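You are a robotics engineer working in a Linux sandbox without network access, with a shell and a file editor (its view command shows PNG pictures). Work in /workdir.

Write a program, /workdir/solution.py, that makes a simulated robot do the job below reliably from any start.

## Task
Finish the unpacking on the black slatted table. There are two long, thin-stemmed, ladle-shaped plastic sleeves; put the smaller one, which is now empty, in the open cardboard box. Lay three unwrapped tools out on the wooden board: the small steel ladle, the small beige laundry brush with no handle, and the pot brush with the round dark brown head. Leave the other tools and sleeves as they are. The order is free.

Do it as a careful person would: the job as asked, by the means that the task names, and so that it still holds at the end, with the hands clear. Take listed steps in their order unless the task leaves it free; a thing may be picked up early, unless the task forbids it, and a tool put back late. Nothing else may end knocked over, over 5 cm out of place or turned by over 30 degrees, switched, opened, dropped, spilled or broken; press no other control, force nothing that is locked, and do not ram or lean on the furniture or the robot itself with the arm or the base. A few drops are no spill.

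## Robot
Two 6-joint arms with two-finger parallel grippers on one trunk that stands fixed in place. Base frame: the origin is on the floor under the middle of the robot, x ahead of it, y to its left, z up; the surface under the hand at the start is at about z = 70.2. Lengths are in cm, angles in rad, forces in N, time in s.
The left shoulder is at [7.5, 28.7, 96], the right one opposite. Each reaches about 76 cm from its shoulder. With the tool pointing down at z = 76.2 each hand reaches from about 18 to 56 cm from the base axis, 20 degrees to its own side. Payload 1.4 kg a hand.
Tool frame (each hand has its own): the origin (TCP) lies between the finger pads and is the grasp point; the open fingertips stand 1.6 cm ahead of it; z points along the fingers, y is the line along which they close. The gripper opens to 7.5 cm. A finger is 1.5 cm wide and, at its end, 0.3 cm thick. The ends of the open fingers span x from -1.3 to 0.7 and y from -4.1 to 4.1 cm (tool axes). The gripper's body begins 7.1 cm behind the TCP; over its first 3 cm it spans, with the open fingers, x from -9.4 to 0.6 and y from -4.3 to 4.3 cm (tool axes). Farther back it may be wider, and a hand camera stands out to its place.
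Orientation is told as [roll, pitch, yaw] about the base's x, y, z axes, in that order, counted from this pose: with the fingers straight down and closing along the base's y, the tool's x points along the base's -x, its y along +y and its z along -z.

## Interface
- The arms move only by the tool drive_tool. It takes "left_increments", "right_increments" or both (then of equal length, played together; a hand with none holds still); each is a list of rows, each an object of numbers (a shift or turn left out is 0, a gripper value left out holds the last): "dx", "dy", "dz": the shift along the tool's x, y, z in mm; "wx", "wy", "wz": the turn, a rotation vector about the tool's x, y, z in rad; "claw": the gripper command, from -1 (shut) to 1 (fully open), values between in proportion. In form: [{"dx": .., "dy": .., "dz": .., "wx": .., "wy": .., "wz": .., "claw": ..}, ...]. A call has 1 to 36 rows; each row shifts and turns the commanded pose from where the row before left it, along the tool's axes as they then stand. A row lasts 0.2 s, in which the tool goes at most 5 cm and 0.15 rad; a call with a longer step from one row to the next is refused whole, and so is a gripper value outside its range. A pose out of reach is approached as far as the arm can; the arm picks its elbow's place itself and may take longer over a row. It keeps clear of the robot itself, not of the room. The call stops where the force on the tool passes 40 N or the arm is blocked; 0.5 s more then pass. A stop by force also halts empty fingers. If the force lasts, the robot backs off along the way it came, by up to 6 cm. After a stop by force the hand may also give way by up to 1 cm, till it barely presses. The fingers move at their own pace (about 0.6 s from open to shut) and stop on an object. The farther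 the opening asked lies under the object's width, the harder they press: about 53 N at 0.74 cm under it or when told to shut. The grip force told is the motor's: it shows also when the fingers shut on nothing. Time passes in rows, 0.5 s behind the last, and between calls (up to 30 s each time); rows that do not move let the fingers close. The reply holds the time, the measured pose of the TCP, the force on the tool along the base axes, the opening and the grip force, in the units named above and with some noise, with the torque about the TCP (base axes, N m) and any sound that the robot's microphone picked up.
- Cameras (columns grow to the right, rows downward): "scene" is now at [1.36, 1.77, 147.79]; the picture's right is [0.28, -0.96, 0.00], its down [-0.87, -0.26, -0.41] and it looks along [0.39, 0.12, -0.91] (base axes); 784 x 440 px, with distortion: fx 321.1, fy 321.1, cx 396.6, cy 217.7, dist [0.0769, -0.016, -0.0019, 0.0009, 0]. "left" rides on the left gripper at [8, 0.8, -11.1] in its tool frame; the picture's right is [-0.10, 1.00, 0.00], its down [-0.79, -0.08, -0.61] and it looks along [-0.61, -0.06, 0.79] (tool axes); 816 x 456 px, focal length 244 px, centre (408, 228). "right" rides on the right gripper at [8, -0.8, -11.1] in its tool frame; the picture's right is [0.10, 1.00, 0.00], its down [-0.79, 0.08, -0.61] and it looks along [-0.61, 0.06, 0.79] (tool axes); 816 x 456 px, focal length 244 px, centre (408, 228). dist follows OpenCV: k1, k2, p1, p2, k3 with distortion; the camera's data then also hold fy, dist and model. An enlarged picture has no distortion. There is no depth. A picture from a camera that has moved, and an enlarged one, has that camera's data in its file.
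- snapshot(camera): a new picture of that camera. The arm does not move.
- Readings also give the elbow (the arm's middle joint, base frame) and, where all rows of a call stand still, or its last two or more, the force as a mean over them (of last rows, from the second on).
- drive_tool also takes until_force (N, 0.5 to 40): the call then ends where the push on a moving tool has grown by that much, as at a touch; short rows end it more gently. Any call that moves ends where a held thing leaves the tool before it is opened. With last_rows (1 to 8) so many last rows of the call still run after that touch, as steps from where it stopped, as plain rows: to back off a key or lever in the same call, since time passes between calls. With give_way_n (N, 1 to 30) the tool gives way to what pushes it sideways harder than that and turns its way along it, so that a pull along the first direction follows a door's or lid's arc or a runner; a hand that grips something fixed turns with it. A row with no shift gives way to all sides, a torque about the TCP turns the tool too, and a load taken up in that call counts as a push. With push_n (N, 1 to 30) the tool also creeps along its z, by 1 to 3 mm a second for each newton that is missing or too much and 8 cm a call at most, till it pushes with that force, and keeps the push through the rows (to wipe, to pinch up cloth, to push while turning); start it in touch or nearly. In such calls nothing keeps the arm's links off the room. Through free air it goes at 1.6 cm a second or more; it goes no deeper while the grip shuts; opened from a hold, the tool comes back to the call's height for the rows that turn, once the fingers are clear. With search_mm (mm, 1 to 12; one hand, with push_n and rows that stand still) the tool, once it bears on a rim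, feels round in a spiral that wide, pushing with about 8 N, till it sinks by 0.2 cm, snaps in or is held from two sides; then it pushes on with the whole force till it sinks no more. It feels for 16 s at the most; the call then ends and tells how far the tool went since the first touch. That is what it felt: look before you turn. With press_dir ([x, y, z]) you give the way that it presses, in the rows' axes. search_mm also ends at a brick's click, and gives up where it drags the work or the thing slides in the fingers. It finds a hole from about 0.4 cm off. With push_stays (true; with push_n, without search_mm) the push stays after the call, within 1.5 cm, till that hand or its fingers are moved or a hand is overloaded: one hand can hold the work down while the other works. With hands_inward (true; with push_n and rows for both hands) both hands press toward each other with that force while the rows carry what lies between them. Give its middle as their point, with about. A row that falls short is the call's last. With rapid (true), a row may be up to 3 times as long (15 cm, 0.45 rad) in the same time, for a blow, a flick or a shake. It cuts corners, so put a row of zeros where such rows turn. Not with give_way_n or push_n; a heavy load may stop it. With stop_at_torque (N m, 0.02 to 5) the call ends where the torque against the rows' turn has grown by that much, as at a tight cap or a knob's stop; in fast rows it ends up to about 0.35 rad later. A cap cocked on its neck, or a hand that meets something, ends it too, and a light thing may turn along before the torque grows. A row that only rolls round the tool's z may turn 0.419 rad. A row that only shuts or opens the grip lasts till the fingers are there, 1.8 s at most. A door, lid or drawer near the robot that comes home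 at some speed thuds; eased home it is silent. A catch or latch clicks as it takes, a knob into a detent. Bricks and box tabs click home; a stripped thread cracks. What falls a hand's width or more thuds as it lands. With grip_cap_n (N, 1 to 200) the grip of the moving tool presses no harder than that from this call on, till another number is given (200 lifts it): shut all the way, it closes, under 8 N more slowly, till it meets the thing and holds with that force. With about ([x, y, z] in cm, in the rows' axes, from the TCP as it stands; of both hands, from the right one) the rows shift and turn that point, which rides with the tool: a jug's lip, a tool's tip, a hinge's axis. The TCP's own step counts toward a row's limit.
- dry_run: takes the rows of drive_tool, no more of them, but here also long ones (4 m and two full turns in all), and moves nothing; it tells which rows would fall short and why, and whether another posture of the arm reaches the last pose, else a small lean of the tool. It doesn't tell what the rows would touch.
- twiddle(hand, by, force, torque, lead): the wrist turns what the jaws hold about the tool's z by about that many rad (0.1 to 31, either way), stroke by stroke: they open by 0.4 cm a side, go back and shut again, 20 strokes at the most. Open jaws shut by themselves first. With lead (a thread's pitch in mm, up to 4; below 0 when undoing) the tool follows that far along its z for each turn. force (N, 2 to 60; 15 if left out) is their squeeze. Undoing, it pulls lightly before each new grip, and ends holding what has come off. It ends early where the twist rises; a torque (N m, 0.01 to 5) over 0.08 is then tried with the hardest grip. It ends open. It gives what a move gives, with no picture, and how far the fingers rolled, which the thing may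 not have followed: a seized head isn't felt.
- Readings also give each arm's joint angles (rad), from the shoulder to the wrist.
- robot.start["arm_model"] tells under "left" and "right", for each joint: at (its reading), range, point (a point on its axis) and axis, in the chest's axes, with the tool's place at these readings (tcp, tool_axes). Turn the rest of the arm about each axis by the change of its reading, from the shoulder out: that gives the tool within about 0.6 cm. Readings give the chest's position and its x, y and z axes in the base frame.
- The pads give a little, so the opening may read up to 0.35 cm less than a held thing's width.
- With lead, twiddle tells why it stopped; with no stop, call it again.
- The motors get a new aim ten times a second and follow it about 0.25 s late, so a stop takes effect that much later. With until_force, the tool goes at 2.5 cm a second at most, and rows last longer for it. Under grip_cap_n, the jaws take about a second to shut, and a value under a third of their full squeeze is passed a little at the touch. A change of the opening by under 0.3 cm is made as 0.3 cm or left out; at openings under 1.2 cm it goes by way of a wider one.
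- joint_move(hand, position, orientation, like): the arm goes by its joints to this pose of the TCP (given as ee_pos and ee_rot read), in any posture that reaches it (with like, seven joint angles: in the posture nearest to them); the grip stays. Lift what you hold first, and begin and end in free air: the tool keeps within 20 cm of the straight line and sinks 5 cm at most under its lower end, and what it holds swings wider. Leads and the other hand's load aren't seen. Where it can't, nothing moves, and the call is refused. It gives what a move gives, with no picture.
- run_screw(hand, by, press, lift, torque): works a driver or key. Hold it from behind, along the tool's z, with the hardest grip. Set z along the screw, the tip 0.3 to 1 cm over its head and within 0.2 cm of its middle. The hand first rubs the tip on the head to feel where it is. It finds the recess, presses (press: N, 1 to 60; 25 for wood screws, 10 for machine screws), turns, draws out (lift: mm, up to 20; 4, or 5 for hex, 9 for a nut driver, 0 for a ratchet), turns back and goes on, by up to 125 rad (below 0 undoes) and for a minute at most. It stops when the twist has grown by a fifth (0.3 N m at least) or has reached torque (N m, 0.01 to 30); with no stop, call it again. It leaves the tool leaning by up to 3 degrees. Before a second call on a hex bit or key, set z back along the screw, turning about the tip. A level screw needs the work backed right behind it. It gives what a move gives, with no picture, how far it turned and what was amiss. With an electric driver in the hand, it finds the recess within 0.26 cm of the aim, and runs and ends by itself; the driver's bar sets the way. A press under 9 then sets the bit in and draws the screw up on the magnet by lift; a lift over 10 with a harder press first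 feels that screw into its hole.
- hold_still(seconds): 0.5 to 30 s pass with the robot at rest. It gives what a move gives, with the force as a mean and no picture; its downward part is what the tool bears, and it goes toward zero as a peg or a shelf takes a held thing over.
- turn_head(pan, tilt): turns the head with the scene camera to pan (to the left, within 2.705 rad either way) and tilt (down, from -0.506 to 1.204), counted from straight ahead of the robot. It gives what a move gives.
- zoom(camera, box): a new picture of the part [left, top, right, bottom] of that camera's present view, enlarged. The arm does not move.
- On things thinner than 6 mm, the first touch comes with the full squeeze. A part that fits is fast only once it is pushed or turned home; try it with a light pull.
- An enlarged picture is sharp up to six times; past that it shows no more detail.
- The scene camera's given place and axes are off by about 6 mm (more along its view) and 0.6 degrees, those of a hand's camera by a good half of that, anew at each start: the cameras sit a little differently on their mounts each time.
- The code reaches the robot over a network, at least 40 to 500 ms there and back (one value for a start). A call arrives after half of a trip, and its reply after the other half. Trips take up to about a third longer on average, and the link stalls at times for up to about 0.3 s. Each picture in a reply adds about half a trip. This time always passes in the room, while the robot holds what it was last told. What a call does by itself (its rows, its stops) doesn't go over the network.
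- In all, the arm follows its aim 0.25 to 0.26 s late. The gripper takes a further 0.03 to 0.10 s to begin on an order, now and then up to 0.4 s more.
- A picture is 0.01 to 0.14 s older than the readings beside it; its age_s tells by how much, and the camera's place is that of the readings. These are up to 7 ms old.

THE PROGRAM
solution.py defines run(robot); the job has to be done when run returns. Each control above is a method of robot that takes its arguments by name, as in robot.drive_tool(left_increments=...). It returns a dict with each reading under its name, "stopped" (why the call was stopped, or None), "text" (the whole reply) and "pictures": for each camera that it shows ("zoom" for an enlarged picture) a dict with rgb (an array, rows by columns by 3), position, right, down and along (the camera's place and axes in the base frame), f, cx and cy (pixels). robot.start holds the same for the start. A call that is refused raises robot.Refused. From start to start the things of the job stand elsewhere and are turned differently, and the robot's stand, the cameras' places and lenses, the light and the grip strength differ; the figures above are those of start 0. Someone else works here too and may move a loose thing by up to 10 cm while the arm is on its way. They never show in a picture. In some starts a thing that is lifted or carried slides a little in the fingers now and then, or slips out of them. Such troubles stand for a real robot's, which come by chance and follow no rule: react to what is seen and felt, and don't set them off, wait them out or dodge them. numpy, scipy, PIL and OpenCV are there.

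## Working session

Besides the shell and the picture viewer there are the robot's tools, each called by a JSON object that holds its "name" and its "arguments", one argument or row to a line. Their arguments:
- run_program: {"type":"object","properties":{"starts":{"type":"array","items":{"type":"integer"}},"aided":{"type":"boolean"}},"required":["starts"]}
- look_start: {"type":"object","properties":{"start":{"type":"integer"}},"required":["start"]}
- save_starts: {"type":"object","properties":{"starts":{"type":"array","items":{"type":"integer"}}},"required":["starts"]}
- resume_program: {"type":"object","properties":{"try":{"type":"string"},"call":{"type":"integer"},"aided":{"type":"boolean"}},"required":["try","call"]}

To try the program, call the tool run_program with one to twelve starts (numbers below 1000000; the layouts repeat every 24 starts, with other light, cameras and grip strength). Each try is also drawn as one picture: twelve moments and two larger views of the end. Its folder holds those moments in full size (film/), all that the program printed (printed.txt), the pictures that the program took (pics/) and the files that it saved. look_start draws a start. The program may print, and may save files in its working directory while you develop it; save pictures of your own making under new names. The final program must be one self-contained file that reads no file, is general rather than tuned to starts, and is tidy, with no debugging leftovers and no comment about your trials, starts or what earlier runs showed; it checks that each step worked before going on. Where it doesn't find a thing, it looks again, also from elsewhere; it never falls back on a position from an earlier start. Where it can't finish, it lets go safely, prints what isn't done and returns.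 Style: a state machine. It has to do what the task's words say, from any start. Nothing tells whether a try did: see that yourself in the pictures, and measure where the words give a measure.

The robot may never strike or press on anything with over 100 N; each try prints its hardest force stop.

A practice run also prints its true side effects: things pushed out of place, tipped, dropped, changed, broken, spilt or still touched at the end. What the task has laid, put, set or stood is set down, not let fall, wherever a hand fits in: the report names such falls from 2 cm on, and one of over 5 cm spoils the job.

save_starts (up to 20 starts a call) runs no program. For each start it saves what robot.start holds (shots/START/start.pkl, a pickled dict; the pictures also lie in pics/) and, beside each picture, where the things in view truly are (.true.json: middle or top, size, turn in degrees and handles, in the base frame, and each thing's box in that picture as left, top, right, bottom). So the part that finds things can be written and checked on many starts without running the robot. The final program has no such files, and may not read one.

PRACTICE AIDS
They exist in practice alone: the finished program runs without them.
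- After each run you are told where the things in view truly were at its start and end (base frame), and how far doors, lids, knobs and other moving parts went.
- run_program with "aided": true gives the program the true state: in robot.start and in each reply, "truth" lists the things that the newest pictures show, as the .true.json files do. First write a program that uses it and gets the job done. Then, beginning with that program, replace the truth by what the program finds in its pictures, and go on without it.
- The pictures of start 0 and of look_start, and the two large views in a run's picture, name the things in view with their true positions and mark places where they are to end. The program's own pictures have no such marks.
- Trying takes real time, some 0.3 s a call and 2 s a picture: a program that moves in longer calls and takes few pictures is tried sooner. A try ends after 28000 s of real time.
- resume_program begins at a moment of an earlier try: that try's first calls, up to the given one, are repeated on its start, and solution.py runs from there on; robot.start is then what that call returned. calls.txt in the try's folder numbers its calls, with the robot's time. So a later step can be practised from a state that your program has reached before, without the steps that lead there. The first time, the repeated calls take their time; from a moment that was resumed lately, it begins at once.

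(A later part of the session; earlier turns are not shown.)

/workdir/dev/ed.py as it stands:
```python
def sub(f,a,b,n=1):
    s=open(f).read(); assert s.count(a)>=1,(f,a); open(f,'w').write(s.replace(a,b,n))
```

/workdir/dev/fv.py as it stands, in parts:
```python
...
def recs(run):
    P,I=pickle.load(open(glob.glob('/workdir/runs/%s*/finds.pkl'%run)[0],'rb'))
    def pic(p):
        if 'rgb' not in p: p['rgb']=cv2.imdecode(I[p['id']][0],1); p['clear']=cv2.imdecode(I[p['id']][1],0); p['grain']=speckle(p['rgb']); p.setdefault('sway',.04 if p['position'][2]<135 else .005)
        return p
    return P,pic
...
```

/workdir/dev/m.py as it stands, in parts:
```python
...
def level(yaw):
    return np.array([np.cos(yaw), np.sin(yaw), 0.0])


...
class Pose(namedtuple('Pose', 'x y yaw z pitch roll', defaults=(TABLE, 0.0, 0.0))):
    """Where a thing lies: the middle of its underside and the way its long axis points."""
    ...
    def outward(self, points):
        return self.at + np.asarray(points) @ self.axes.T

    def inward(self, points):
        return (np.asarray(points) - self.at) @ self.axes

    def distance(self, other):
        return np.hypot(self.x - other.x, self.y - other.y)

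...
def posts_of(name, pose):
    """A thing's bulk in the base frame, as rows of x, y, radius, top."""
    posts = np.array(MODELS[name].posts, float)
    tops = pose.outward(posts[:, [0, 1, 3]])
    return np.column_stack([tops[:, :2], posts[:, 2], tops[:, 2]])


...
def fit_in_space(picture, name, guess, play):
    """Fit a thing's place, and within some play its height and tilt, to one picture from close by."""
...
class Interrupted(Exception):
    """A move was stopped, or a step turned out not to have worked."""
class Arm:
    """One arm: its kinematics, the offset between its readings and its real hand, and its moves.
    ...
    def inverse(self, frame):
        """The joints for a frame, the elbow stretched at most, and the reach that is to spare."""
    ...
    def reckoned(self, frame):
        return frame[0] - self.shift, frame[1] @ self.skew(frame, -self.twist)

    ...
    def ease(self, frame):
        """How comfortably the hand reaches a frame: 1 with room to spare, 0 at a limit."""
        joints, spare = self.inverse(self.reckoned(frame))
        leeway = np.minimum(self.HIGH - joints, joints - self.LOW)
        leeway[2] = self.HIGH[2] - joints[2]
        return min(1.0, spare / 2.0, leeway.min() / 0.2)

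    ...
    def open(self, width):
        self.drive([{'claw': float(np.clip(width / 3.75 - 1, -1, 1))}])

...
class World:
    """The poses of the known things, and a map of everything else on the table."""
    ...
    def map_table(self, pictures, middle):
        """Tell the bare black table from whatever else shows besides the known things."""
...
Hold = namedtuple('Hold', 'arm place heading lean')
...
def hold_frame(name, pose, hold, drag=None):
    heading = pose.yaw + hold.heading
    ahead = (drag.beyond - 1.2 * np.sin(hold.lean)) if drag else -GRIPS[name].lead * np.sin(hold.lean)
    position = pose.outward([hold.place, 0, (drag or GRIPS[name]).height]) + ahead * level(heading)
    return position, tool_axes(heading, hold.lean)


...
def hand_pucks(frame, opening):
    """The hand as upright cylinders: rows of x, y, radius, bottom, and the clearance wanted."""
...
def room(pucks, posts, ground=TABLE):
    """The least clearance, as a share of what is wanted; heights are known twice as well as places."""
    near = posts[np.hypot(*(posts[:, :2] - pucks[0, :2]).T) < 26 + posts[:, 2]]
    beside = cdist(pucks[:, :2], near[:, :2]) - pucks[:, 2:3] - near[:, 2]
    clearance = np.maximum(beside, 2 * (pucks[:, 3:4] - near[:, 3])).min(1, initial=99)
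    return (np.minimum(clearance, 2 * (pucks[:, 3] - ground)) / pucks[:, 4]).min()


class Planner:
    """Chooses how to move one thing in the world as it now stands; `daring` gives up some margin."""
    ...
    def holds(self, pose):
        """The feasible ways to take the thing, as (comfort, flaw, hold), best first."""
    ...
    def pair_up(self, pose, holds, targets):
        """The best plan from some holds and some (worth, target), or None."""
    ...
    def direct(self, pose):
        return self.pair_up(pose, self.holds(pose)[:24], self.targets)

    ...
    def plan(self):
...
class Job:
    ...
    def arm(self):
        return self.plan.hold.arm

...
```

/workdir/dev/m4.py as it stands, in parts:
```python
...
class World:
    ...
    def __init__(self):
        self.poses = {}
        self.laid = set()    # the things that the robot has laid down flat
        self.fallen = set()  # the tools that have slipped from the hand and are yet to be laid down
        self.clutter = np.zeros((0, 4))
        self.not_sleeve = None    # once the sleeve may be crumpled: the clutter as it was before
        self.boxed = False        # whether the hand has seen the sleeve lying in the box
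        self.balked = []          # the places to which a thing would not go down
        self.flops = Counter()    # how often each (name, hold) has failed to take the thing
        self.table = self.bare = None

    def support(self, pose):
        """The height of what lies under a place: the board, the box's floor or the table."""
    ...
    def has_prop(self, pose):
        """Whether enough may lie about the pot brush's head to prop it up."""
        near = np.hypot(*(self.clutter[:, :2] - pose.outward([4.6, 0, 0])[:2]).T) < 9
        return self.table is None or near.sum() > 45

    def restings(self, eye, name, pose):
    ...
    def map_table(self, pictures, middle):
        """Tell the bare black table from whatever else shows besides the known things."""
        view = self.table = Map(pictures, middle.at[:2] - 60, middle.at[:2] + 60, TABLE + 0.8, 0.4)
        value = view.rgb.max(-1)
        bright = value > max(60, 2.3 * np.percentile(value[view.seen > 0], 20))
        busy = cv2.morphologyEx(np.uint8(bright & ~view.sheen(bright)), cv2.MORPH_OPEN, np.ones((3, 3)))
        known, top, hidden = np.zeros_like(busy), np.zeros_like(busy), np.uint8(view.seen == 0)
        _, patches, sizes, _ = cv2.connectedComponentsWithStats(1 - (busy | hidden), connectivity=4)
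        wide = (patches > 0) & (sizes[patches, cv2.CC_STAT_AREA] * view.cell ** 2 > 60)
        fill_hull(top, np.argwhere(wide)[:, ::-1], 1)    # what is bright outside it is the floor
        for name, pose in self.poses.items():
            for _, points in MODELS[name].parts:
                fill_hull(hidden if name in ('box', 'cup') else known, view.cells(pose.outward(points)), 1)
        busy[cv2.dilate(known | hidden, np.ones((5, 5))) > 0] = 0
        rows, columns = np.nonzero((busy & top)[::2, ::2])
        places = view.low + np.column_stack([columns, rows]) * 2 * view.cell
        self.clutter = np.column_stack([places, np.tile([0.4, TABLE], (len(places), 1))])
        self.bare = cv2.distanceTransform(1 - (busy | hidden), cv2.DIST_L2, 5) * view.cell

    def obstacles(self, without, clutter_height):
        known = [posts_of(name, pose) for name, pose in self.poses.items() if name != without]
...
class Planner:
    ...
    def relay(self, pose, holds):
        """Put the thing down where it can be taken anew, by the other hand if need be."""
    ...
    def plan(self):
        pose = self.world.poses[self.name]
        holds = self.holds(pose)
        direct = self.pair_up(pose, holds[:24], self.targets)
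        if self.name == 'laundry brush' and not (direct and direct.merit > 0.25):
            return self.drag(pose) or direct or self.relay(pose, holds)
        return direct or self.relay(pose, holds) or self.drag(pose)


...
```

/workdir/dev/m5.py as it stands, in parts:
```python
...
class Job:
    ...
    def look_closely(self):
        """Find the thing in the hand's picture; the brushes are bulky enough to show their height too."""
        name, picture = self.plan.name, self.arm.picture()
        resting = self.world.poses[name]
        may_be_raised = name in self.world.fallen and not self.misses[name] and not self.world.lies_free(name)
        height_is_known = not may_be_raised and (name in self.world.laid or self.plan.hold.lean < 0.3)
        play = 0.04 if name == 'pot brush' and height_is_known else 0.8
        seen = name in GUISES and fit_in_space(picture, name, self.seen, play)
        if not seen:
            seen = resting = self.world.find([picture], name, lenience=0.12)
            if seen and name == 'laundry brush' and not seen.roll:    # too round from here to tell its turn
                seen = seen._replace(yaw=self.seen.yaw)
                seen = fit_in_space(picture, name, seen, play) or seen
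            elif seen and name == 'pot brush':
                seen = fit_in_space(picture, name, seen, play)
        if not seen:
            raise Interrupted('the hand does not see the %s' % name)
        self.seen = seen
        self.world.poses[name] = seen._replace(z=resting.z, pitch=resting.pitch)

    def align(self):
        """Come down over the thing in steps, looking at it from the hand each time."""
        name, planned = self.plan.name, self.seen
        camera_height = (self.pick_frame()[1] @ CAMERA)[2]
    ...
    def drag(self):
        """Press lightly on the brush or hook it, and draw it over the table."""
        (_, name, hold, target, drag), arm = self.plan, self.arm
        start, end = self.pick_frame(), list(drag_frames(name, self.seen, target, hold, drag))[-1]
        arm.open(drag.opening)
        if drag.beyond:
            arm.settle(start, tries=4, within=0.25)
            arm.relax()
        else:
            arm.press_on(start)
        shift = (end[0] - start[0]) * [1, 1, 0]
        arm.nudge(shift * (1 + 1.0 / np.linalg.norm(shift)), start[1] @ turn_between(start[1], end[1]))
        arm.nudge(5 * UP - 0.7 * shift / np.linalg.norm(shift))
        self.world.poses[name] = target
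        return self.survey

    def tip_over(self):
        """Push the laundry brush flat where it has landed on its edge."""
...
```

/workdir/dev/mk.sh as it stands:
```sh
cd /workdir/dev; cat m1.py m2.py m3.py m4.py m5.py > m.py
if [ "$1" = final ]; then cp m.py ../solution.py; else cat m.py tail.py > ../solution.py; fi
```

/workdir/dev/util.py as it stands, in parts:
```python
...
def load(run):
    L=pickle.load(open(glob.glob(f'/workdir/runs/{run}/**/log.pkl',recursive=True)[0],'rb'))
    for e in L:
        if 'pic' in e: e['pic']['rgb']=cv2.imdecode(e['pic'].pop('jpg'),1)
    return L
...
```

View /workdir/pics/a.png

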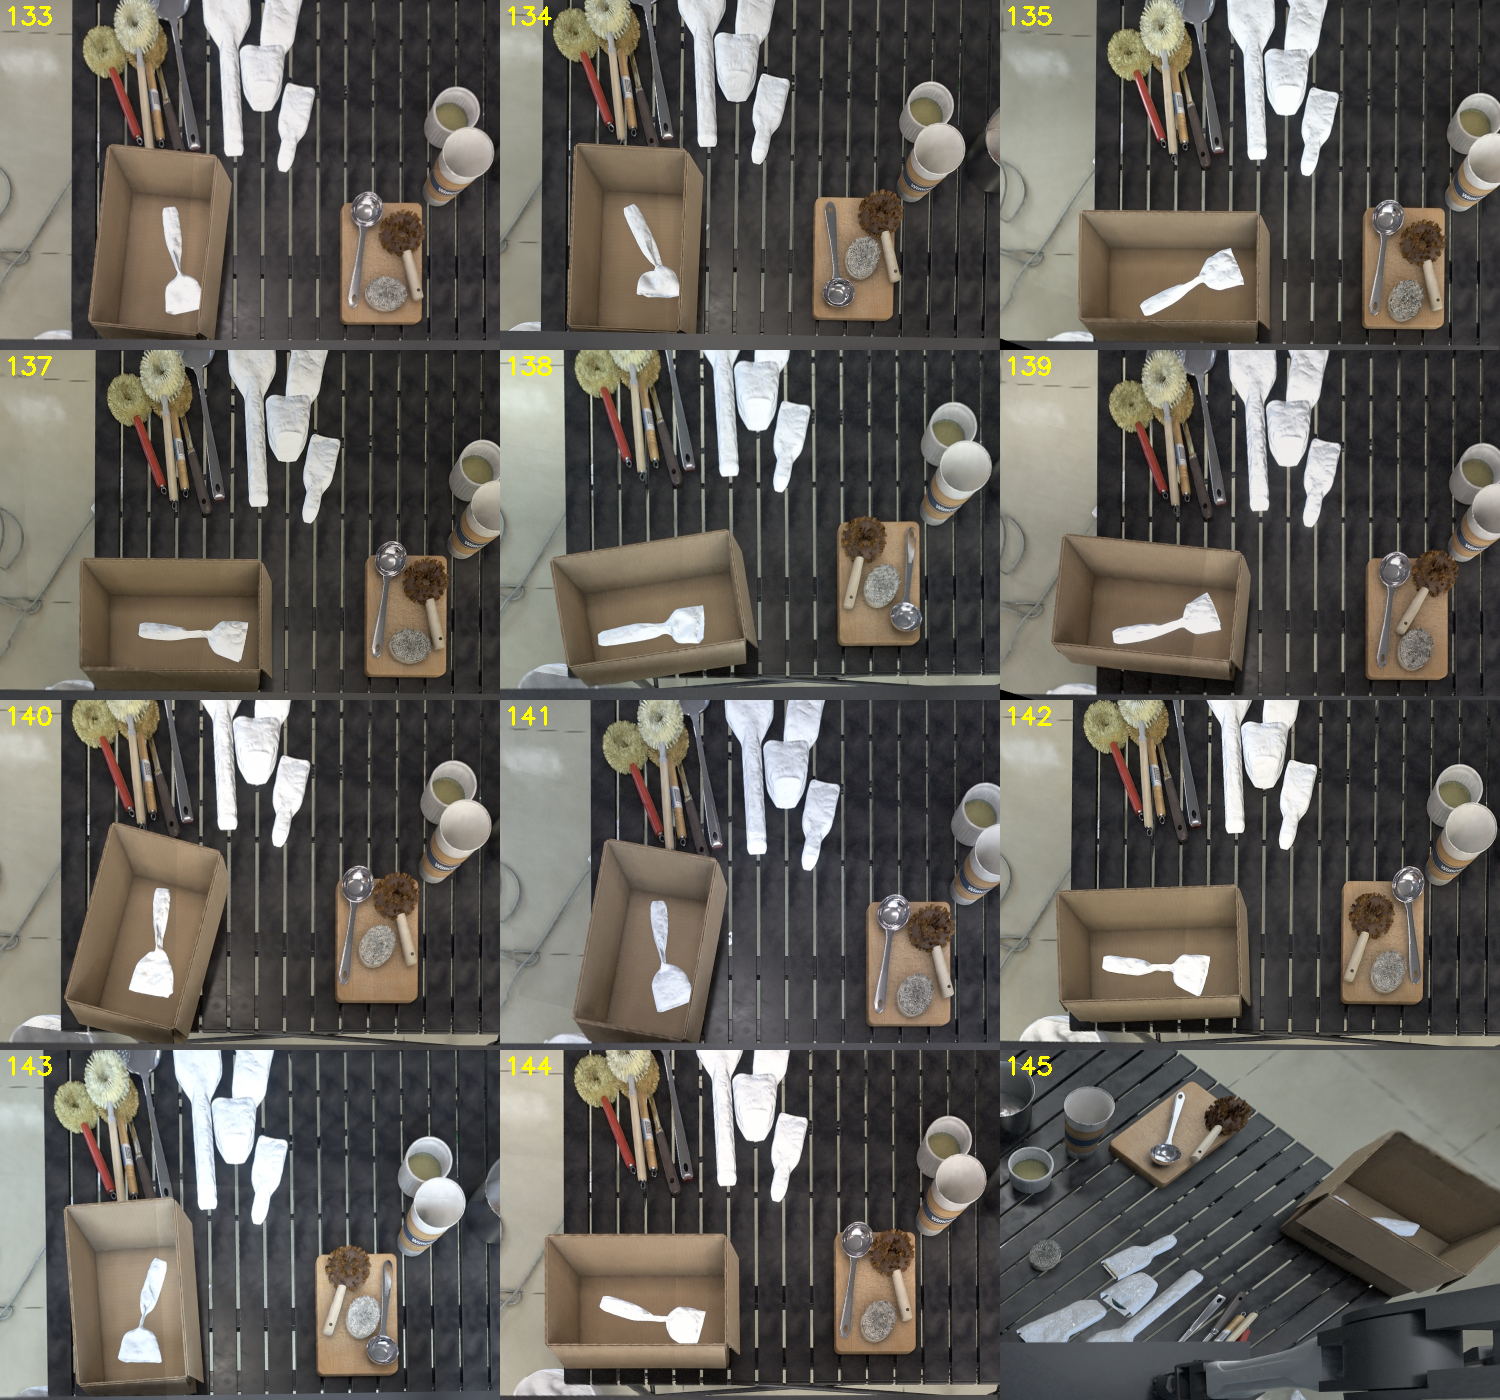

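```bash
cd /workdir/dev && python3 fv.py 075_start145 155 156 157 168 169 193; grep -h -A9 "plan pot brush  right merit .* lean \(41\|46\|50\|54\) -> .* 72.4\]" ../runs/05[2-6]_start{1,25,49,73,97}/log.txt 2>/dev/null | grep "plan\|fit#" | cut -c1-140 | head -60
```

```text
184 691.7   plan pot brush  right merit 0.75 place -3.5 head 0 lean 46 -> [73.7 -40.4 -33.7 72.4] cpu 0.5
196 735.4   plan pot brush  right merit 0.75 place -3.5 head 0 lean 46 -> [73.7 -40.4 -33.7 72.4] cpu 0.5
200 766.6   plan pot brush  right merit 0.75 place -3.5 head 0 lean 46 -> [73.7 -40.4 -33.7 72.4] cpu 8.1
216 801.9   plan pot brush  right merit 0.75 place -3.5 head 0 lean 46 -> [73.7 -40.4 -33.7 72.4] cpu 0.5
228 851.8   plan pot brush  right merit 0.75 place -3.5 head 0 lean 46 -> [73.7 -40.4 -33.7 72.4] cpu 0.5
232 883.1   plan pot brush  right merit 0.75 place -3.5 head 0 lean 46 -> [73.7 -40.4 -33.7 72.4] cpu 7.5
189 511.6   plan pot brush  right merit 0.42 place -4.8 head 0 lean 46 -> [75.0 -43.0 -31.2 72.4] cpu 0.9
193 535.0   fit#69 [56.2 -15.4 -41.5 70.2 -0.0] err [-0.3 -0.1 -2.5]
197 539.9   fit#70 [56.7 -15.9 -42.3 70.2 -0.0] err [0.2 -0.6 -3.3]
201 543.4   fit#71 [58.0 -17.1 -41.5 70.2 -0.0] err [1.5 -1.8 -2.5]
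232 595.6   plan pot brush  right merit 0.42 place -4.8 head 0 lean 46 -> [75.0 -43.0 -31.2 72.4] cpu 0.5
236 617.1   fit#83 [73.2 -42.7 -27.6 72.4 -0.0] err [0.5 -1.0 -0.6]
240 620.9   fit#84 [73.4 -42.9 -28.1 72.4 -0.0] err [0.7 -1.2 -1.1]
 93 274.9   plan pot brush  right merit 0.76 place -3.5 head 0 lean 50 -> [75.9 -42.0 -24.3 72.4] cpu 1.0
 97 298.4   fit#39  [57.7 -20.6 -57.8 70.2 -0.0] err [-0.2 0.3 -1.8]
101 302.4   fit#40  [57.2 -20.2 -57.6 70.2 -0.1] err [-0.7 0.7 -1.6]
104 305.0   fit#41  [57.2 -20.1 -57.7 70.2 -0.1] err [-0.7 0.8 -1.7]
195 511.5   plan pot brush  right merit 0.41 place -4.8 head 0 lean 46 -> [75.2 -42.3 -30.4 72.4] cpu 0.9
199 533.8   fit#69 [57.1 -16.3 -42.8 70.2 -0.0] err [1.1 -1.1 -2.8]
203 537.6   fit#70 [57.6 -17.1 -43.1 70.2 -0.0] err [1.6 -1.9 -3.1]
207 541.0   fit#71 [57.6 -16.7 -42.1 70.2 -0.1] err [1.6 -1.5 -2.1]
185 651.1   plan pot brush  right merit 0.76 place -3.5 head 0 lean 50 -> [75.0 -42.5 -30.3 72.4] cpu 0.5
189 677.5   fit#102  [55.4 -22.5 -57.0 70.2 -0.0] err [-0.8 0.7 -3.0]
193 681.6   fit#103  [54.9 -21.8 -56.2 70.2 -0.1] err [-1.3 1.4 -2.2]
197 685.3   fit#104  [54.9 -21.9 -56.6 70.2 -0.1] err [-1.3 1.3 -2.6]
222 731.9   plan pot brush  right merit 0.56 place -6.2 head 0 lean 50 -> [74.6 -42.1 -30.5 72.4] cpu 0.4
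226 759.7   fit#115  [76.3 -43.2 -29.7 72.4 0.0] err [-0.3 -0.3 0.3]
230 764.0   fit#116  [77.3 -43.9 -34.2 72.4 0.0] err [0.7 -1.0 -4.2]
233 768.1   fit#117  [77.0 -43.7 -33.1 72.4 -0.0] err [0.4 -0.8 -3.1]
212 575.8   plan pot brush  right merit 0.72 place -4.8 head 0 lean 46 -> [76.2 -40.7 -17.6 72.4] cpu 0.8
216 596.1   fit#80 None 
216 596.1   fit#82 None 
224 611.0   plan pot brush  right merit 0.72 place -4.8 head 0 lean 46 -> [76.2 -40.7 -17.6 72.4] cpu 0.7
228 630.1   fit#90 [57.3 -16.5 -43.6 70.2 0.0] err [0.9 -1.1 -2.6]
232 633.8   fit#91 [57.7 -17.1 -43.8 70.2 -0.0] err [1.3 -1.7 -2.8]
236 637.1   fit#92 [57.8 -17.0 -42.8 70.2 -0.1] err [1.4 -1.6 -1.8]
114 335.8   plan pot brush  right merit 0.76 place -3.5 head 0 lean 50 -> [75.1 -42.1 -26.1 72.4] cpu 1.1
118 359.3   fit#51  [57.2 -18.2 -60.1 70.2 0.0] err [-1.0 0.8 -2.1]
121 362.7   fit#52  [56.7 -17.3 -59.0 70.2 -0.0] err [-1.5 1.7 -1.0]
125 366.4   fit#53  [56.7 -17.4 -59.3 70.2 -0.1] err [-1.5 1.6 -1.3]
148 410.6   plan pot brush  right merit 0.56 place -6.2 head 0 lean 50 -> [75.1 -42.1 -26.1 72.4] cpu 1.0
152 434.4   fit#64  [77.6 -43.5 -28.0 72.4 -0.0] err [0.2 -0.9 -2.0]
154 436.7   fit#65  [77.8 -43.5 -28.1 72.4 -0.0] err [0.4 -0.9 -2.1]
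158 449.1   plan pot brush  right merit 0.58 place -4.8 head 0 lean 46 -> [76.2 -40.7 -15.6 72.4] cpu 0.9
162 471.5   fit#62 [56.5 -17.9 -45.7 70.2 0.0] err [0.4 -1.0 -1.7]
166 475.7   fit#63 [56.9 -18.1 -44.9 70.2 -0.0] err [0.8 -1.2 -0.9]
```

View /workdir/pics/a.png

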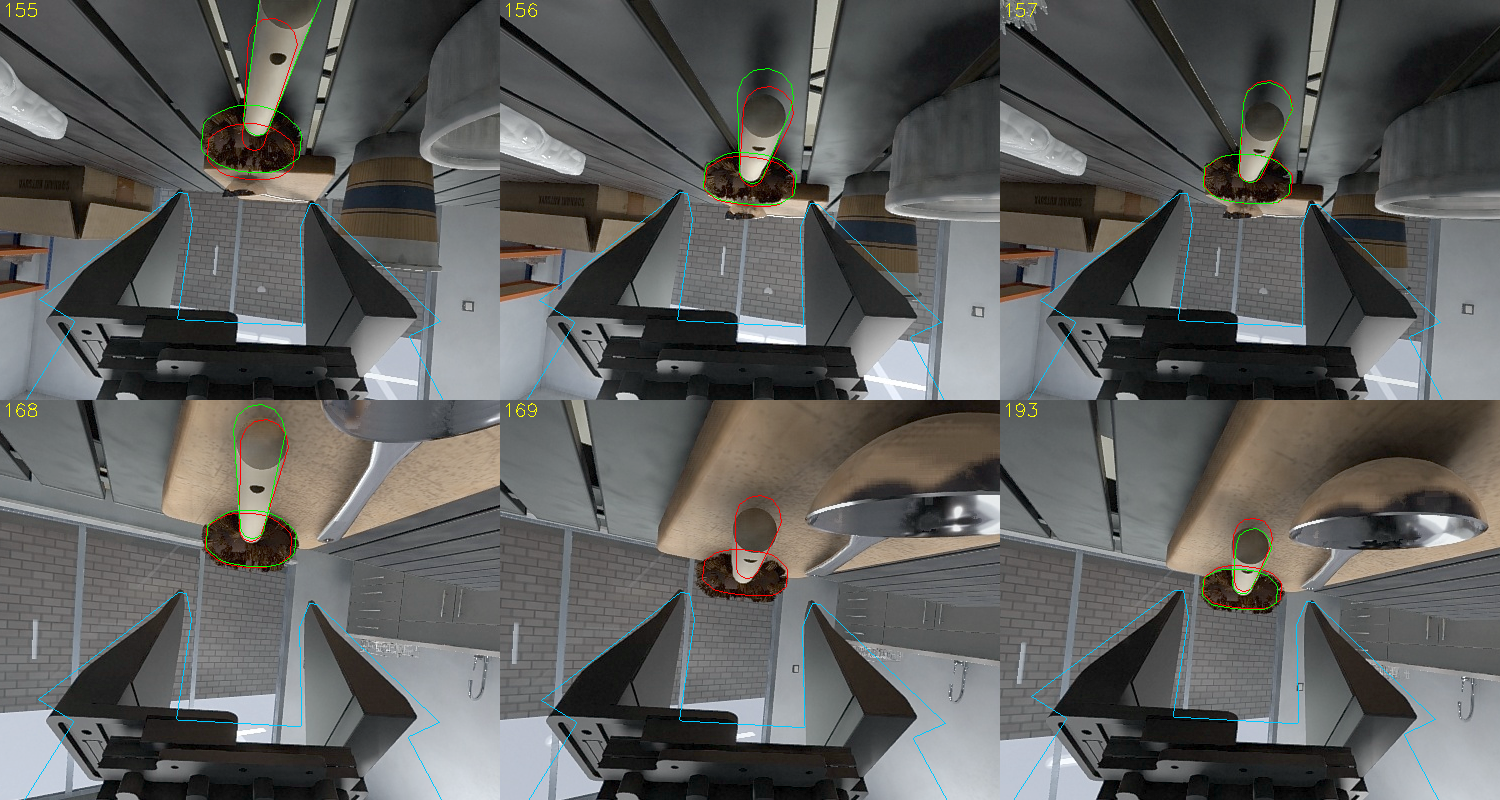

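```bash
cd /workdir/dev && cat > t41.py <<'EOF'
from fv import *
for run,ks in (('055_start49',(39,40)),('055_start73',(102,103)),('055_start97',(51,52)),('056_start25',(69,70,71)),('056_start49',(69,70)),('056_start73',(90,91)),('056_start97',(62,63))):
    P,pic=recs(run)
    for k in ks:
        r=P[k]; t=r['truth']['coir pot brush']; y=np.radians(t['yaw']); T=Pose(*t['centre'][:2],y); p=pic(r['pics'][0]); o=[]
        for play in (.04,.3,.8):
            g=fit_in_space(p,'pot brush',T._replace(x=T.x+.3),play)
            o.append('None' if not g else '%5.1f %5.1f %5.1f'%tuple(T.inward(g.outward([-3.5,0,0]))+[3.5,0,0]))
        print(run,k,'h %.1f'%(p['position'][2]-70.2),' | '.join(o))
EOF
python3 t41.py
```

```text
055_start49 39 h 9.1  -0.4   0.1   0.0 |  -0.5   0.1   0.0 |  -0.6   0.1   0.1
055_start49 40 h 6.2  -1.0  -0.1  -0.0 |  -1.0  -0.1  -0.0 |  -1.0  -0.1  -0.0
055_start73 102 h 9.3  -1.2  -0.0   0.0 |   1.8  -0.2  -0.3 |   2.6  -0.2  -0.3
055_start73 103 h 6.5  -1.8  -0.1  -0.0 |  -1.5  -0.1  -0.0 |   2.4  -0.4  -0.3
055_start97 51 h 9.0   1.0  -0.3  -0.0 |   2.9  -0.5  -0.2 |   2.7  -0.5  -0.1
055_start97 52 h 6.3  -2.3  -0.4  -0.0 |   1.9  -0.5  -0.4 |   2.0  -0.5  -0.3
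056_start25 69 h 9.9  -0.6  -0.1   0.0 |  -0.7  -0.1   0.2 |  -0.8  -0.2   0.6
056_start25 70 h 7.5   0.4  -0.1   0.0 |   0.3  -0.1   0.1 |   1.7  -0.2   0.2
056_start25 71 h 7.6  -0.6  -0.2   0.0 |  -2.2  -0.2   0.4 |  -2.2  -0.2   0.3
056_start49 69 h 10.1   1.6   0.0   0.0 |   0.6   0.1   0.4 |   0.5   0.1   0.4
056_start49 70 h 7.5  -0.7  -0.0   0.0 |  -1.8  -0.1   0.2 |  -1.6  -0.1   0.1
056_start73 90 h 9.9   1.3  -0.1   0.0 |   1.2  -0.2   0.2 |   1.1  -0.2   0.3
056_start73 91 h 7.5  -1.1  -0.1   0.0 |  -2.7  -0.1   0.4 |  -2.8  -0.1   0.4
056_start97 62 h 10.1   1.0  -0.3   0.0 |   0.5  -0.3   0.4 |   0.0  -0.4   0.7
056_start97 63 h 7.6  -1.4  -0.2   0.0 |  -1.7  -0.2   0.0 |  -1.7  -0.2  -0.0
```

```bash
cd /workdir/dev && cat > t42.py <<'EOF'
from fv import *
import time
class R: start=pickle.load(open('../shots/0/start.pkl','rb'))
arms=[Arm(R,'left'),Arm(R,'right')]
arms[1].shift=np.array([.08,.13,-.5]); arms[1].twist=np.radians([.3,2,-2])
P,pic=recs('075_start145')
def world(k):
    r=P[k]; ps=[pic(p) for p in r['pics']]; w=World(); w.poses={n:Pose(*p) for n,p in r['poses'].items()}
    if r['found']: w.poses[r['name']]=Pose(*r['found'])
    a=ps[0]['along']; w.map_table(ps,Pose(*52*level(np.arctan2(a[1],a[0]))[:2],0)); return w
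def show(p): return p and '%.2f %s %s -> %s %s'%(p.merit,p.hold.arm.hand,np.round(p.hold[1:],2),np.round(p.target[:4],1),'DRAG' if p.drag else '')
for k in (13,89,116,154):
    w=world(k); pl=Planner(w,arms,'laundry brush'); pose=w.poses['laundry brush']; H=pl.holds(pose)
    t=time.time(); print(k,len(H),len(pl.targets),'first24',show(pl.pair_up(pose,H[:24],pl.targets)),'| all',show(pl.pair_up(pose,H,pl.targets)),'%.1f s'%(time.time()-t))
    p=pl.plan(); print('   plan',show(p),'then',p and p.drag and show(pl.direct(p.target)))
EOF
python3 t42.py
```

```text
13 43 67 first24 0.18 right [0.   3.14 0.8 ] -> [ 72.8 -29.8   2.7  72.4]  | all 0.18 right [0.   3.14 0.8 ] -> [ 72.8 -29.8   2.7  72.4]  0.3 s
   plan 0.93 right [ 0.   -2.35  0.35] -> [ 52.  -21.    2.6  70.2] DRAG then 0.32 right [0.   3.14 0.87] -> [ 74.8 -31.1   3.1  72.4] 
89 29 41 first24 0.19 right [0.   0.   0.87] -> [ 73.3 -28.1   0.4  72.4]  | all 0.19 right [0.   0.   0.87] -> [ 73.3 -28.1   0.4  72.4]  0.1 s
   plan 0.93 right [0.   0.82 0.35] -> [ 50.  -19.   -0.8  70.2] DRAG then 0.19 right [0.   0.   0.87] -> [ 73.3 -28.1   0.4  72.4] 
116 51 41 first24 0.19 right [0.   0.   0.87] -> [ 73.3 -28.1   0.4  72.4]  | all 0.19 right [0.   0.   0.87] -> [ 73.3 -28.1   0.4  72.4]  0.2 s
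   plan 0.93 right [0.   0.92 0.35] -> [ 46.  -13.   -0.6  70.2] DRAG then 0.19 right [0.   0.   0.87] -> [ 73.3 -28.1   0.4  72.4] 
154 47 41 first24 None | all 0.19 right [0.   0.   0.87] -> [ 73.3 -28.1   0.4  72.4]  0.4 s
   plan 0.93 left [ 0.   -0.66  0.35] -> [44.  -7.  -0.1 70.2] DRAG then 0.19 right [0.   0.   0.87] -> [ 73.3 -28.1   0.4  72.4] 
```

```bash
cd /workdir/dev && cat > e25.py <<'EOF'
from ed import sub
sub('m4.py','''        direct = self.pair_up(pose, holds[:24], self.targets)
        if self.name == 'laundry brush' and not (direct and direct.merit > 0.25):
            return self.drag(pose) or direct or self.relay(pose, holds)
        return direct or self.relay(pose, holds) or self.drag(pose)
''','''        direct = self.pair_up(pose, holds, self.targets)
        if self.name != 'laundry brush':
            return direct or self.relay(pose, holds) or self.drag(pose)
        if not direct:
            return self.drag(pose) or self.relay(pose, holds)
        drag = direct.merit < 0.25 and self.drag(pose)
        return drag if drag and self.direct(drag.target).merit > direct.merit + 0.2 else direct
''')
sub('m4.py','''        self.table = self.bare = None
''','''        self.table = self.bare = None
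        self.mapped = set()       # the things that the head saw when it last mapped the table
''')
sub('m4.py',"""        return self.table is None or near.sum() > 45
""","""        return near.sum() > 45 or 'pot brush' not in self.mapped | self.fallen
""")
sub('m4.py','''        self.bare = cv2.distanceTransform(1 - (busy | hidden), cv2.DIST_L2, 5) * view.cell
''','''        self.bare = cv2.distanceTransform(1 - (busy | hidden), cv2.DIST_L2, 5) * view.cell
        self.mapped = set(self.poses)
''')
sub('m5.py','''        self.world.poses[name] = target
        return self.survey
''','''        self.world.poses[name] = target
        self.world.laid.add(name)
        return self.survey
''')
sub('m5.py','''            raise Interrupted('the hand does not see the %s' % name)
        self.seen = seen
''','''            raise Interrupted('the hand does not see the %s' % name)
        end_on = name == 'pot brush' and height_is_known and self.plan.hold.lean > 0.6
        if end_on and seen.distance(self.seen) < 4:    # its distance shows poorly from here
            x, y, _ = seen.outward([-0.7 * self.seen.inward(seen.at)[0], 0, 0])
            seen = seen._replace(x=x, y=y)
        self.seen = seen
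''')
EOF
python3 e25.py && sh mk.sh && python3 t42.py | grep plan
```

```text
   plan 0.18 right [0.   3.14 0.8 ] -> [ 72.8 -29.8   2.7  72.4]  then None
   plan 0.19 right [0.   0.   0.87] -> [ 73.3 -28.1   0.4  72.4]  then None
   plan 0.19 right [0.   0.   0.87] -> [ 73.3 -28.1   0.4  72.4]  then None
   plan 0.19 right [0.   0.   0.87] -> [ 73.3 -28.1   0.4  72.4]  then None
```

{"name": "run_program", "arguments": {
  "starts": [145,121,169,193],
  "aided": true
}}

```text
start 145: the program ran to its end; ended at 467 s after 192 calls; force stops 0; side effects: none; picture: runs/076_start145/film.png
truly, at the start (base frame, cm): sauce ladle sleeve middle [45.0, -40.1, 70.9]; dispatch carton middle [48.7, -76.2, 76.7], turned -128.0 degrees; sauce ladle middle [71.6, -58.3, 70.5], turned 134.0 degrees; wooden board middle [76.4, -36.8, 71.3], turned 135.0 degrees; laundry brush middle [47.9, -20.4, 71.4], turned -36.0 degrees; coir pot brush middle [10.8, -49.1, 74.6], turned 151.0 degrees; laundry brush sleeve middle [33.0, -27.5, 71.8]; ladle sleeve middle [26.4, -30.2, 71.1]; laundry brush middle [32.6, -27.2, 71.4], turned 137.0 degrees; nylon pot brush middle [17.9, -46.0, 73.9], turned 139.0 degrees; wok turner middle [17.7, -36.0, 71.1], turned 145.0 degrees; shoe brush sleeve middle [24.7, -13.8, 71.4]; shoe brush middle [22.9, -15.1, 71.9], turned 126.0 degrees; flat brush middle [43.8, -29.6, 71.5], turned 124.0 degrees; skimmer middle [16.7, -41.0, 71.3], turned 150.0 degrees; sisal pot brush middle [18.2, -44.2, 71.9], turned 144.0 degrees
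truly, at the end (base frame, cm): sauce ladle sleeve middle [52.4, -76.6, 71.7]; dispatch carton middle [48.4, -76.0, 76.7], turned -128.0 degrees; sauce ladle middle [75.4, -35.7, 73.0], turned 168.0 degrees; wooden board middle [76.4, -36.8, 71.3], turned 135.0 degrees; laundry brush middle [72.8, -29.8, 73.6], turned -14.0 degrees; coir pot brush middle [77.4, -41.3, 74.0], turned -20.0 degrees; red-handled pot brush middle [13.7, -49.1, 71.6], turned 156.0 degrees; nylon pot brush middle [17.9, -46.0, 73.9], turned 139.0 degrees; sisal pot brush middle [18.2, -44.2, 71.9], turned 144.0 degrees; skimmer middle [16.7, -41.0, 71.3], turned 150.0 degrees; wok turner middle [17.7, -36.0, 71.1], turned 145.0 degrees
Done: the sleeve is in the box, the tools on the board.

start 121: the program ran to its end; ended at 637 s after 286 calls; force stops 0; side effects: none; picture: runs/076_start121/film.png
truly, at the start (base frame, cm): sauce ladle sleeve middle [45.0, -40.1, 70.9]; dispatch carton middle [48.7, -76.2, 76.7], turned -128.0 degrees; sauce ladle middle [71.6, -58.3, 70.5], turned 134.0 degrees; wooden board middle [76.4, -36.8, 71.3], turned 135.0 degrees; laundry brush middle [47.9, -20.4, 71.4], turned -36.0 degrees; coir pot brush middle [10.8, -49.1, 74.6], turned 151.0 degrees; laundry brush sleeve middle [33.0, -27.5, 71.8]; ladle sleeve middle [26.4, -30.2, 71.1]; laundry brush middle [32.6, -27.2, 71.4], turned 137.0 degrees; nylon pot brush middle [17.9, -46.0, 73.9], turned 139.0 degrees; wok turner middle [17.7, -36.0, 71.1], turned 145.0 degrees; shoe brush sleeve middle [24.7, -13.8, 71.4]; shoe brush middle [22.9, -15.1, 71.9], turned 126.0 degrees; flat brush middle [43.8, -29.6, 71.5], turned 124.0 degrees; skimmer middle [16.7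, -41.0, 71.3], turned 150.0 degrees; sisal pot brush middle [18.2, -44.2, 71.9], turned 144.0 degrees
truly, at the end (base frame, cm): sauce ladle sleeve middle [53.5, -76.1, 71.9]; dispatch carton middle [48.6, -76.1, 76.7], turned -128.0 degrees; sauce ladle middle [74.1, -35.5, 73.0], turned 171.0 degrees; wooden board middle [76.4, -36.8, 71.3], turned 135.0 degrees; laundry brush middle [71.0, -29.1, 73.6], turned -26.0 degrees; coir pot brush middle [77.0, -41.2, 74.0], turned -19.0 degrees; red-handled pot brush middle [13.7, -49.1, 71.6], turned 156.0 degrees; nylon pot brush middle [17.9, -46.0, 73.9], turned 138.0 degrees; sisal pot brush middle [18.2, -44.2, 71.9], turned 144.0 degrees; skimmer middle [16.7, -41.0, 71.3], turned 150.0 degrees; wok turner middle [17.7, -36.0, 71.1], turned 145.0 degrees
Interrupted in carry: stopped in row 6 (right hand): the held thing left the tool; the commanded pose is now the measured one
Done: the sleeve is in the box, the tools on the board.

start 169: the program ran to its end; ended at 475 s after 205 calls; force stops 0; side effects: none; picture: runs/076_start169/film.png
truly, at the start (base frame, cm): sauce ladle sleeve middle [45.0, -40.1, 70.9]; dispatch carton middle [48.7, -76.2, 76.7], turned -128.0 degrees; sauce ladle middle [71.6, -58.3, 70.5], turned 134.0 degrees; wooden board middle [76.4, -36.8, 71.3], turned 135.0 degrees; laundry brush middle [47.9, -20.4, 71.4], turned -36.0 degrees; coir pot brush middle [10.8, -49.1, 74.6], turned 151.0 degrees; laundry brush sleeve middle [33.0, -27.5, 71.8]; ladle sleeve middle [26.4, -30.2, 71.1]; laundry brush middle [32.6, -27.2, 71.4], turned 137.0 degrees; nylon pot brush middle [17.9, -46.0, 73.9], turned 139.0 degrees; wok turner middle [17.7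, -36.0, 71.1], turned 145.0 degrees; shoe brush sleeve middle [24.7, -13.8, 71.4]; shoe brush middle [22.9, -15.1, 71.9], turned 126.0 degrees; skimmer middle [16.7, -41.0, 71.3], turned 150.0 degrees; sisal pot brush middle [18.2, -44.2, 71.9], turned 144.0 degrees; flat brush middle [43.8, -29.6, 71.5], turned 124.0 degrees
truly, at the end (base frame, cm): sauce ladle sleeve middle [50.1, -76.2, 71.8]; dispatch carton middle [48.5, -76.1, 76.7], turned -128.0 degrees; sauce ladle middle [75.7, -35.5, 73.0], turned 178.0 degrees; wooden board middle [76.4, -36.8, 71.3], turned 135.0 degrees; laundry brush middle [71.2, -28.9, 73.6], turned 27.0 degrees; coir pot brush middle [78.1, -40.5, 74.0], turned -10.0 degrees; red-handled pot brush middle [13.7, -49.0, 71.6], turned 158.0 degrees; nylon pot brush middle [17.9, -46.0, 73.9], turned 138.0 degrees; sisal pot brush middle [18.2, -44.2, 71.9], turned 144.0 degrees; skimmer middle [16.7, -41.0, 71.3], turned 150.0 degrees; wok turner middle [17.7, -36.0, 71.1], turned 145.0 degrees
Interrupted in align: the hand does not see the ladle
Done: the sleeve is in the box, the tools on the board.

start 193: the program ran to its end; ended at 402 s after 167 calls; force stops 0; side effects: none; picture: runs/076_start193/film.png
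truly, at the start (base frame, cm): sauce ladle sleeve middle [45.0, -40.1, 70.9]; dispatch carton middle [48.7, -76.2, 76.7], turned -128.0 degrees; sauce ladle middle [71.6, -58.3, 70.5], turned 134.0 degrees; wooden board middle [76.4, -36.8, 71.3], turned 135.0 degrees; laundry brush middle [47.9, -20.4, 71.4], turned -36.0 degrees; coir pot brush middle [10.8, -49.1, 74.6], turned 151.0 degrees; nylon pot brush middle [17.9, -46.0, 73.9], turned 139.0 degrees; skimmer middle [16.7, -41.0, 71.3], turned 150.0 degrees; sisal pot brush middle [18.2, -44.2, 71.9], turned 144.0 degrees; laundry brush sleeve middle [33.0, -27.5, 71.8]; wok turner middle [17.7, -36.0, 71.1], turned 145.0 degrees; ladle sleeve middle [26.4, -30.2, 71.1]; laundry brush middle [32.6, -27.2, 71.4], turned 137.0 degrees; red-handled pot brush middle [13.7, -49.2, 71.6], turned 156.0 degrees; flat brush middle [43.8, -29.6, 71.5], turned 124.0 degrees; flat brush sleeve middle [44.0, -29.9, 71.0]
truly, at the end (base frame, cm): sauce ladle sleeve middle [51.1, -77.1, 71.7]; dispatch carton middle [48.6, -76.1, 76.7], turned -128.0 degrees; sauce ladle middle [71.6, -58.3, 70.5], turned 134.0 degrees; wooden board middle [76.4, -36.8, 71.3], turned 135.0 degrees; laundry brush middle [71.6, -28.2, 73.6], turned 25.0 degrees; coir pot brush middle [75.3, -41.8, 74.0], turned -27.0 degrees; red-handled pot brush middle [13.7, -49.1, 71.6], turned 156.0 degrees; nylon pot brush middle [17.9, -46.0, 73.9], turned 139.0 degrees; sisal pot brush middle [18.2, -44.2, 71.9], turned 144.0 degrees; skimmer middle [16.7, -41.0, 71.3], turned 150.0 degrees; wok turner middle [17.7, -36.0, 71.1], turned 145.0 degrees
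Interrupted in try_lift: stopped in row 4 (right hand): the held thing left the tool; the commanded pose is now the measured one
Not done: ladle.
```

```bash
cd /workdir; for s in 193 169; do echo == $s; grep "ladle\|  head \[\|SCOUT\|FINISH" runs/076_start$s/log.txt | cut -c1-200 | head -30; done; for s in 145 121; do grep "plan ladle\|  head \[" runs/076_start$s/log.txt | cut -c1-220; done
```

```text
== 193
 15  37.3   head [0.2 -0.2 1.3] [0.00 0.39 0.33] left[0.00 -0.00 -0.35][-0.0 -0.0 0.0]0.00 right[-0.09 0.26 -0.44][-0.3 3.4 -1.9]-0.00 boarderr [-0.9 -0.1 0.0] boxerr [-0.5 -0.1 -0.2]
 20  37.3   find#12 head ladle [0.46] [70.4 -58.1 134.4 70.2] err [-1.2 0.2 0.4]
 54 118.1   find#23 head ladle [0.46, 0.46] [70.4 -58.1 134.4 70.2] err [-1.2 0.2 0.4]
 90 206.7   find#34 head ladle [0.46, 0.46] [70.4 -58.1 134.4 70.2] err [-1.2 0.2 0.4]
 90 206.7 SCOUT
130 325.2   find#46 head ladle [0.46, 0.46] [70.4 -58.1 134.4 70.2] err [-1.2 0.2 0.4]
167 400.0   find#58 head ladle [0.46, 0.46] [70.4 -58.1 134.4 70.2] err [-1.2 0.2 0.4]
167 400.0 FINISH
167 400.0 PRINT Not done: ladle.
== 169
 15  34.3   head [-0.0 -0.0 0.5] [0.05 0.13 -0.05] left[0.00 0.00 -0.35][-0.0 -0.0 0.0]0.00 right[-0.05 0.03 -0.56][0.9 3.0 -2.1]-0.00 boarderr [-0.8 0.1 -0.3] boxerr [-0.3 0.3 -0.4]
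 20  34.3   find#11 head ladle [0.46] [70.5 -57.9 134.4 70.2] err [-1.1 0.4 0.4]
 59 115.1   find#24 head ladle [0.45, 0.45] [70.5 -57.9 134.4 70.2] err [-1.1 0.4 0.4]
 59 115.1   plan ladle  right merit 0.14 place 2.2 head 180 lean 50 -> [74.4 -35.1 178.4 72.4] cpu 0.3
 63 142.3   find#27 hand ladle [0.22, 0.21] None 
 63 142.3 PRINT Interrupted in align: the hand does not see the ladle
 71 154.7   find#32 head ladle [0.45, 0.46] [70.5 -57.9 134.4 70.2] err [-1.1 0.4 0.4]
 71 154.7   plan ladle  right merit 0.06 place 2.2 head 194 lean 50 -> [75.0 -35.8 176.8 72.4] cpu 0.3
 75 182.5   find#35 hand ladle [0.36, 0.36] [71.0 -58.6 133.4 70.2] err [-0.6 -0.3 -0.6]
 78 187.1   find#36 hand ladle [0.43] [71.1 -58.9 132.4 70.2] err [-0.5 -0.6 -1.6]
 97 218.1   find#43 head ladle [0.48, 0.48] [74.7 -35.3 177.5 72.4] err [-1.0 0.2 -0.5]
133 299.3   find#54 head ladle [0.48, 0.48] [74.7 -35.3 177.5 72.4] err [-1.0 0.2 -0.5]
133 299.3 SCOUT
169 405.2   find#66 head ladle [0.48, 0.48] [74.7 -35.3 177.5 72.4] err [-1.0 0.2 -0.5]
205 474.3   find#79 head ladle [0.46, 0.46] [74.7 -35.3 177.5 72.4] err [-1.0 0.2 -0.5]
205 474.3 FINISH
 15  36.4   head [0.2 -0.0 -0.0] [0.00 0.68 0.02] left[0.00 -0.00 -0.35][0.0 -0.0 0.0]0.00 right[0.09 0.13 -0.50][0.2 2.0 -2.0]-0.00 boarderr [0.1 -0.1 0.2] boxerr [0.6 0.4 -0.7]
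 53 116.8   plan ladle  right merit 0.02 place 2.2 head 180 lean 54 -> [74.5 -35.6 168.9 72.4] cpu 0.3
 15  34.6   head [-0.2 -0.2 0.2] [0.32 -0.37 0.03] left[-0.00 -0.00 -0.35][-0.0 -0.0 0.0]0.00 right[-0.19 -0.00 -0.40][1.3 2.7 -2.7]-0.00 boarderr [0.7 -0.7 0.3] boxerr [1.5 -0.9 -0.1]
 90 176.1   plan ladle  right merit -0.34 place 2.2 head 194 lean 54 -> [74.7 -35.9 170.2 72.4] cpu 0.3
```

```bash
cd /workdir/dev && cat > t43.py <<'EOF'
from fv import *
import time
class R: start=pickle.load(open('../shots/0/start.pkl','rb'))
arms=[Arm(R,'left'),Arm(R,'right')]
a=arms[1]; a.shift=np.array([-.09,.26,-.44]); a.twist=np.radians([-.3,3.4,-1.9])
P,pic=recs('076_start193')
def world(k):
    r=P[k]; ps=[pic(p) for p in r['pics']]; w=World(); w.poses={n:Pose(*p) for n,p in r['poses'].items()}
    if r['found']: w.poses[r['name']]=Pose(*r['found'])
    a=ps[0]['along']; w.map_table(ps,Pose(*52*level(np.arctan2(a[1],a[0]))[:2],0)); return w
def show(p): return p and '%.2f %s %s -> %s %s'%(p.merit,p.hold.arm.hand,np.round(p.hold[1:],2),np.round(p.target[:4],1),'DRAG' if p.drag else '')
name='ladle'
for k in (25,60):
    w=world(k); pose=w.poses[name]
    for d in (0,.3):
        pl=Planner(w,arms,name,d); H=pl.holds(pose); print(k,d,len(H),len(pl.targets),show(pl.plan()))
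    for skew in (0,.25):
        for lean in np.radians([46,50,54,58]):
            h=Hold(a,2.2,np.pi+skew,lean); fr=hold_frame(name,pose,h)
            print(skew,round(np.degrees(lean)),'ease %.2f room %.2f own %.2f spare %.1f'%(a.ease(fr),room(hand_pucks(fr,4.5),pl.posts),room(hand_pucks(fr,0)[-2:],posts_of(name,pose)),a.inverse(a.reckoned(fr))[1]))
im=np.uint8(255*(np.clip(w.table.rgb,0,255)/255)**.7); im=cv2.resize(im,None,fx=4,fy=4)
for x,y,*_ in w.clutter: cv2.circle(im,tuple(np.round((np.array([x,y])-w.table.low)/.1).astype(int).tolist()),2,(255,0,0),-1)
cv2.imwrite('/workdir/pics/a.png',np.ascontiguousarray(im.transpose(1,0,2)[::-1,::-1,::-1][0:900,200:1200]))
EOF
python3 t43.py
```

```text
25 0 0 80 None
25 0.3 2 80 -0.18 right [0.5  3.14 0.94] -> [ 73.7 -34.9   3.   72.4] 
0 46 ease -0.27 room -0.79 own 1.03 spare -0.5
0 50 ease 0.28 room -0.72 own 0.87 spare 0.6
0 54 ease 0.77 room -0.65 own 0.23 spare 1.5
0 58 ease 1.00 room -0.59 own -0.40 spare 2.4
0.25 46 ease 0.15 room -0.37 own 1.13 spare 0.3
0.25 50 ease 0.73 room -0.60 own 0.87 spare 1.5
0.25 54 ease 1.00 room -0.62 own 0.23 spare 2.5
0.25 58 ease 1.00 room -0.63 own -0.40 spare 3.4
60 0 0 80 None
60 0.3 2 80 -0.18 right [0.5  3.14 0.94] -> [ 73.3 -35.8   2.9  72.4] 
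0 46 ease -0.27 room -0.79 own 1.03 spare -0.5
0 50 ease 0.28 room -0.72 own 0.87 spare 0.6
0 54 ease 0.77 room -0.65 own 0.23 spare 1.5
0 58 ease 1.00 room -0.59 own -0.40 spare 2.4
0.25 46 ease 0.15 room -0.37 own 1.13 spare 0.3
0.25 50 ease 0.73 room -0.60 own 0.87 spare 1.5
0.25 54 ease 1.00 room -0.62 own 0.23 spare 2.5
0.25 58 ease 1.00 room -0.63 own -0.40 spare 3.4
```

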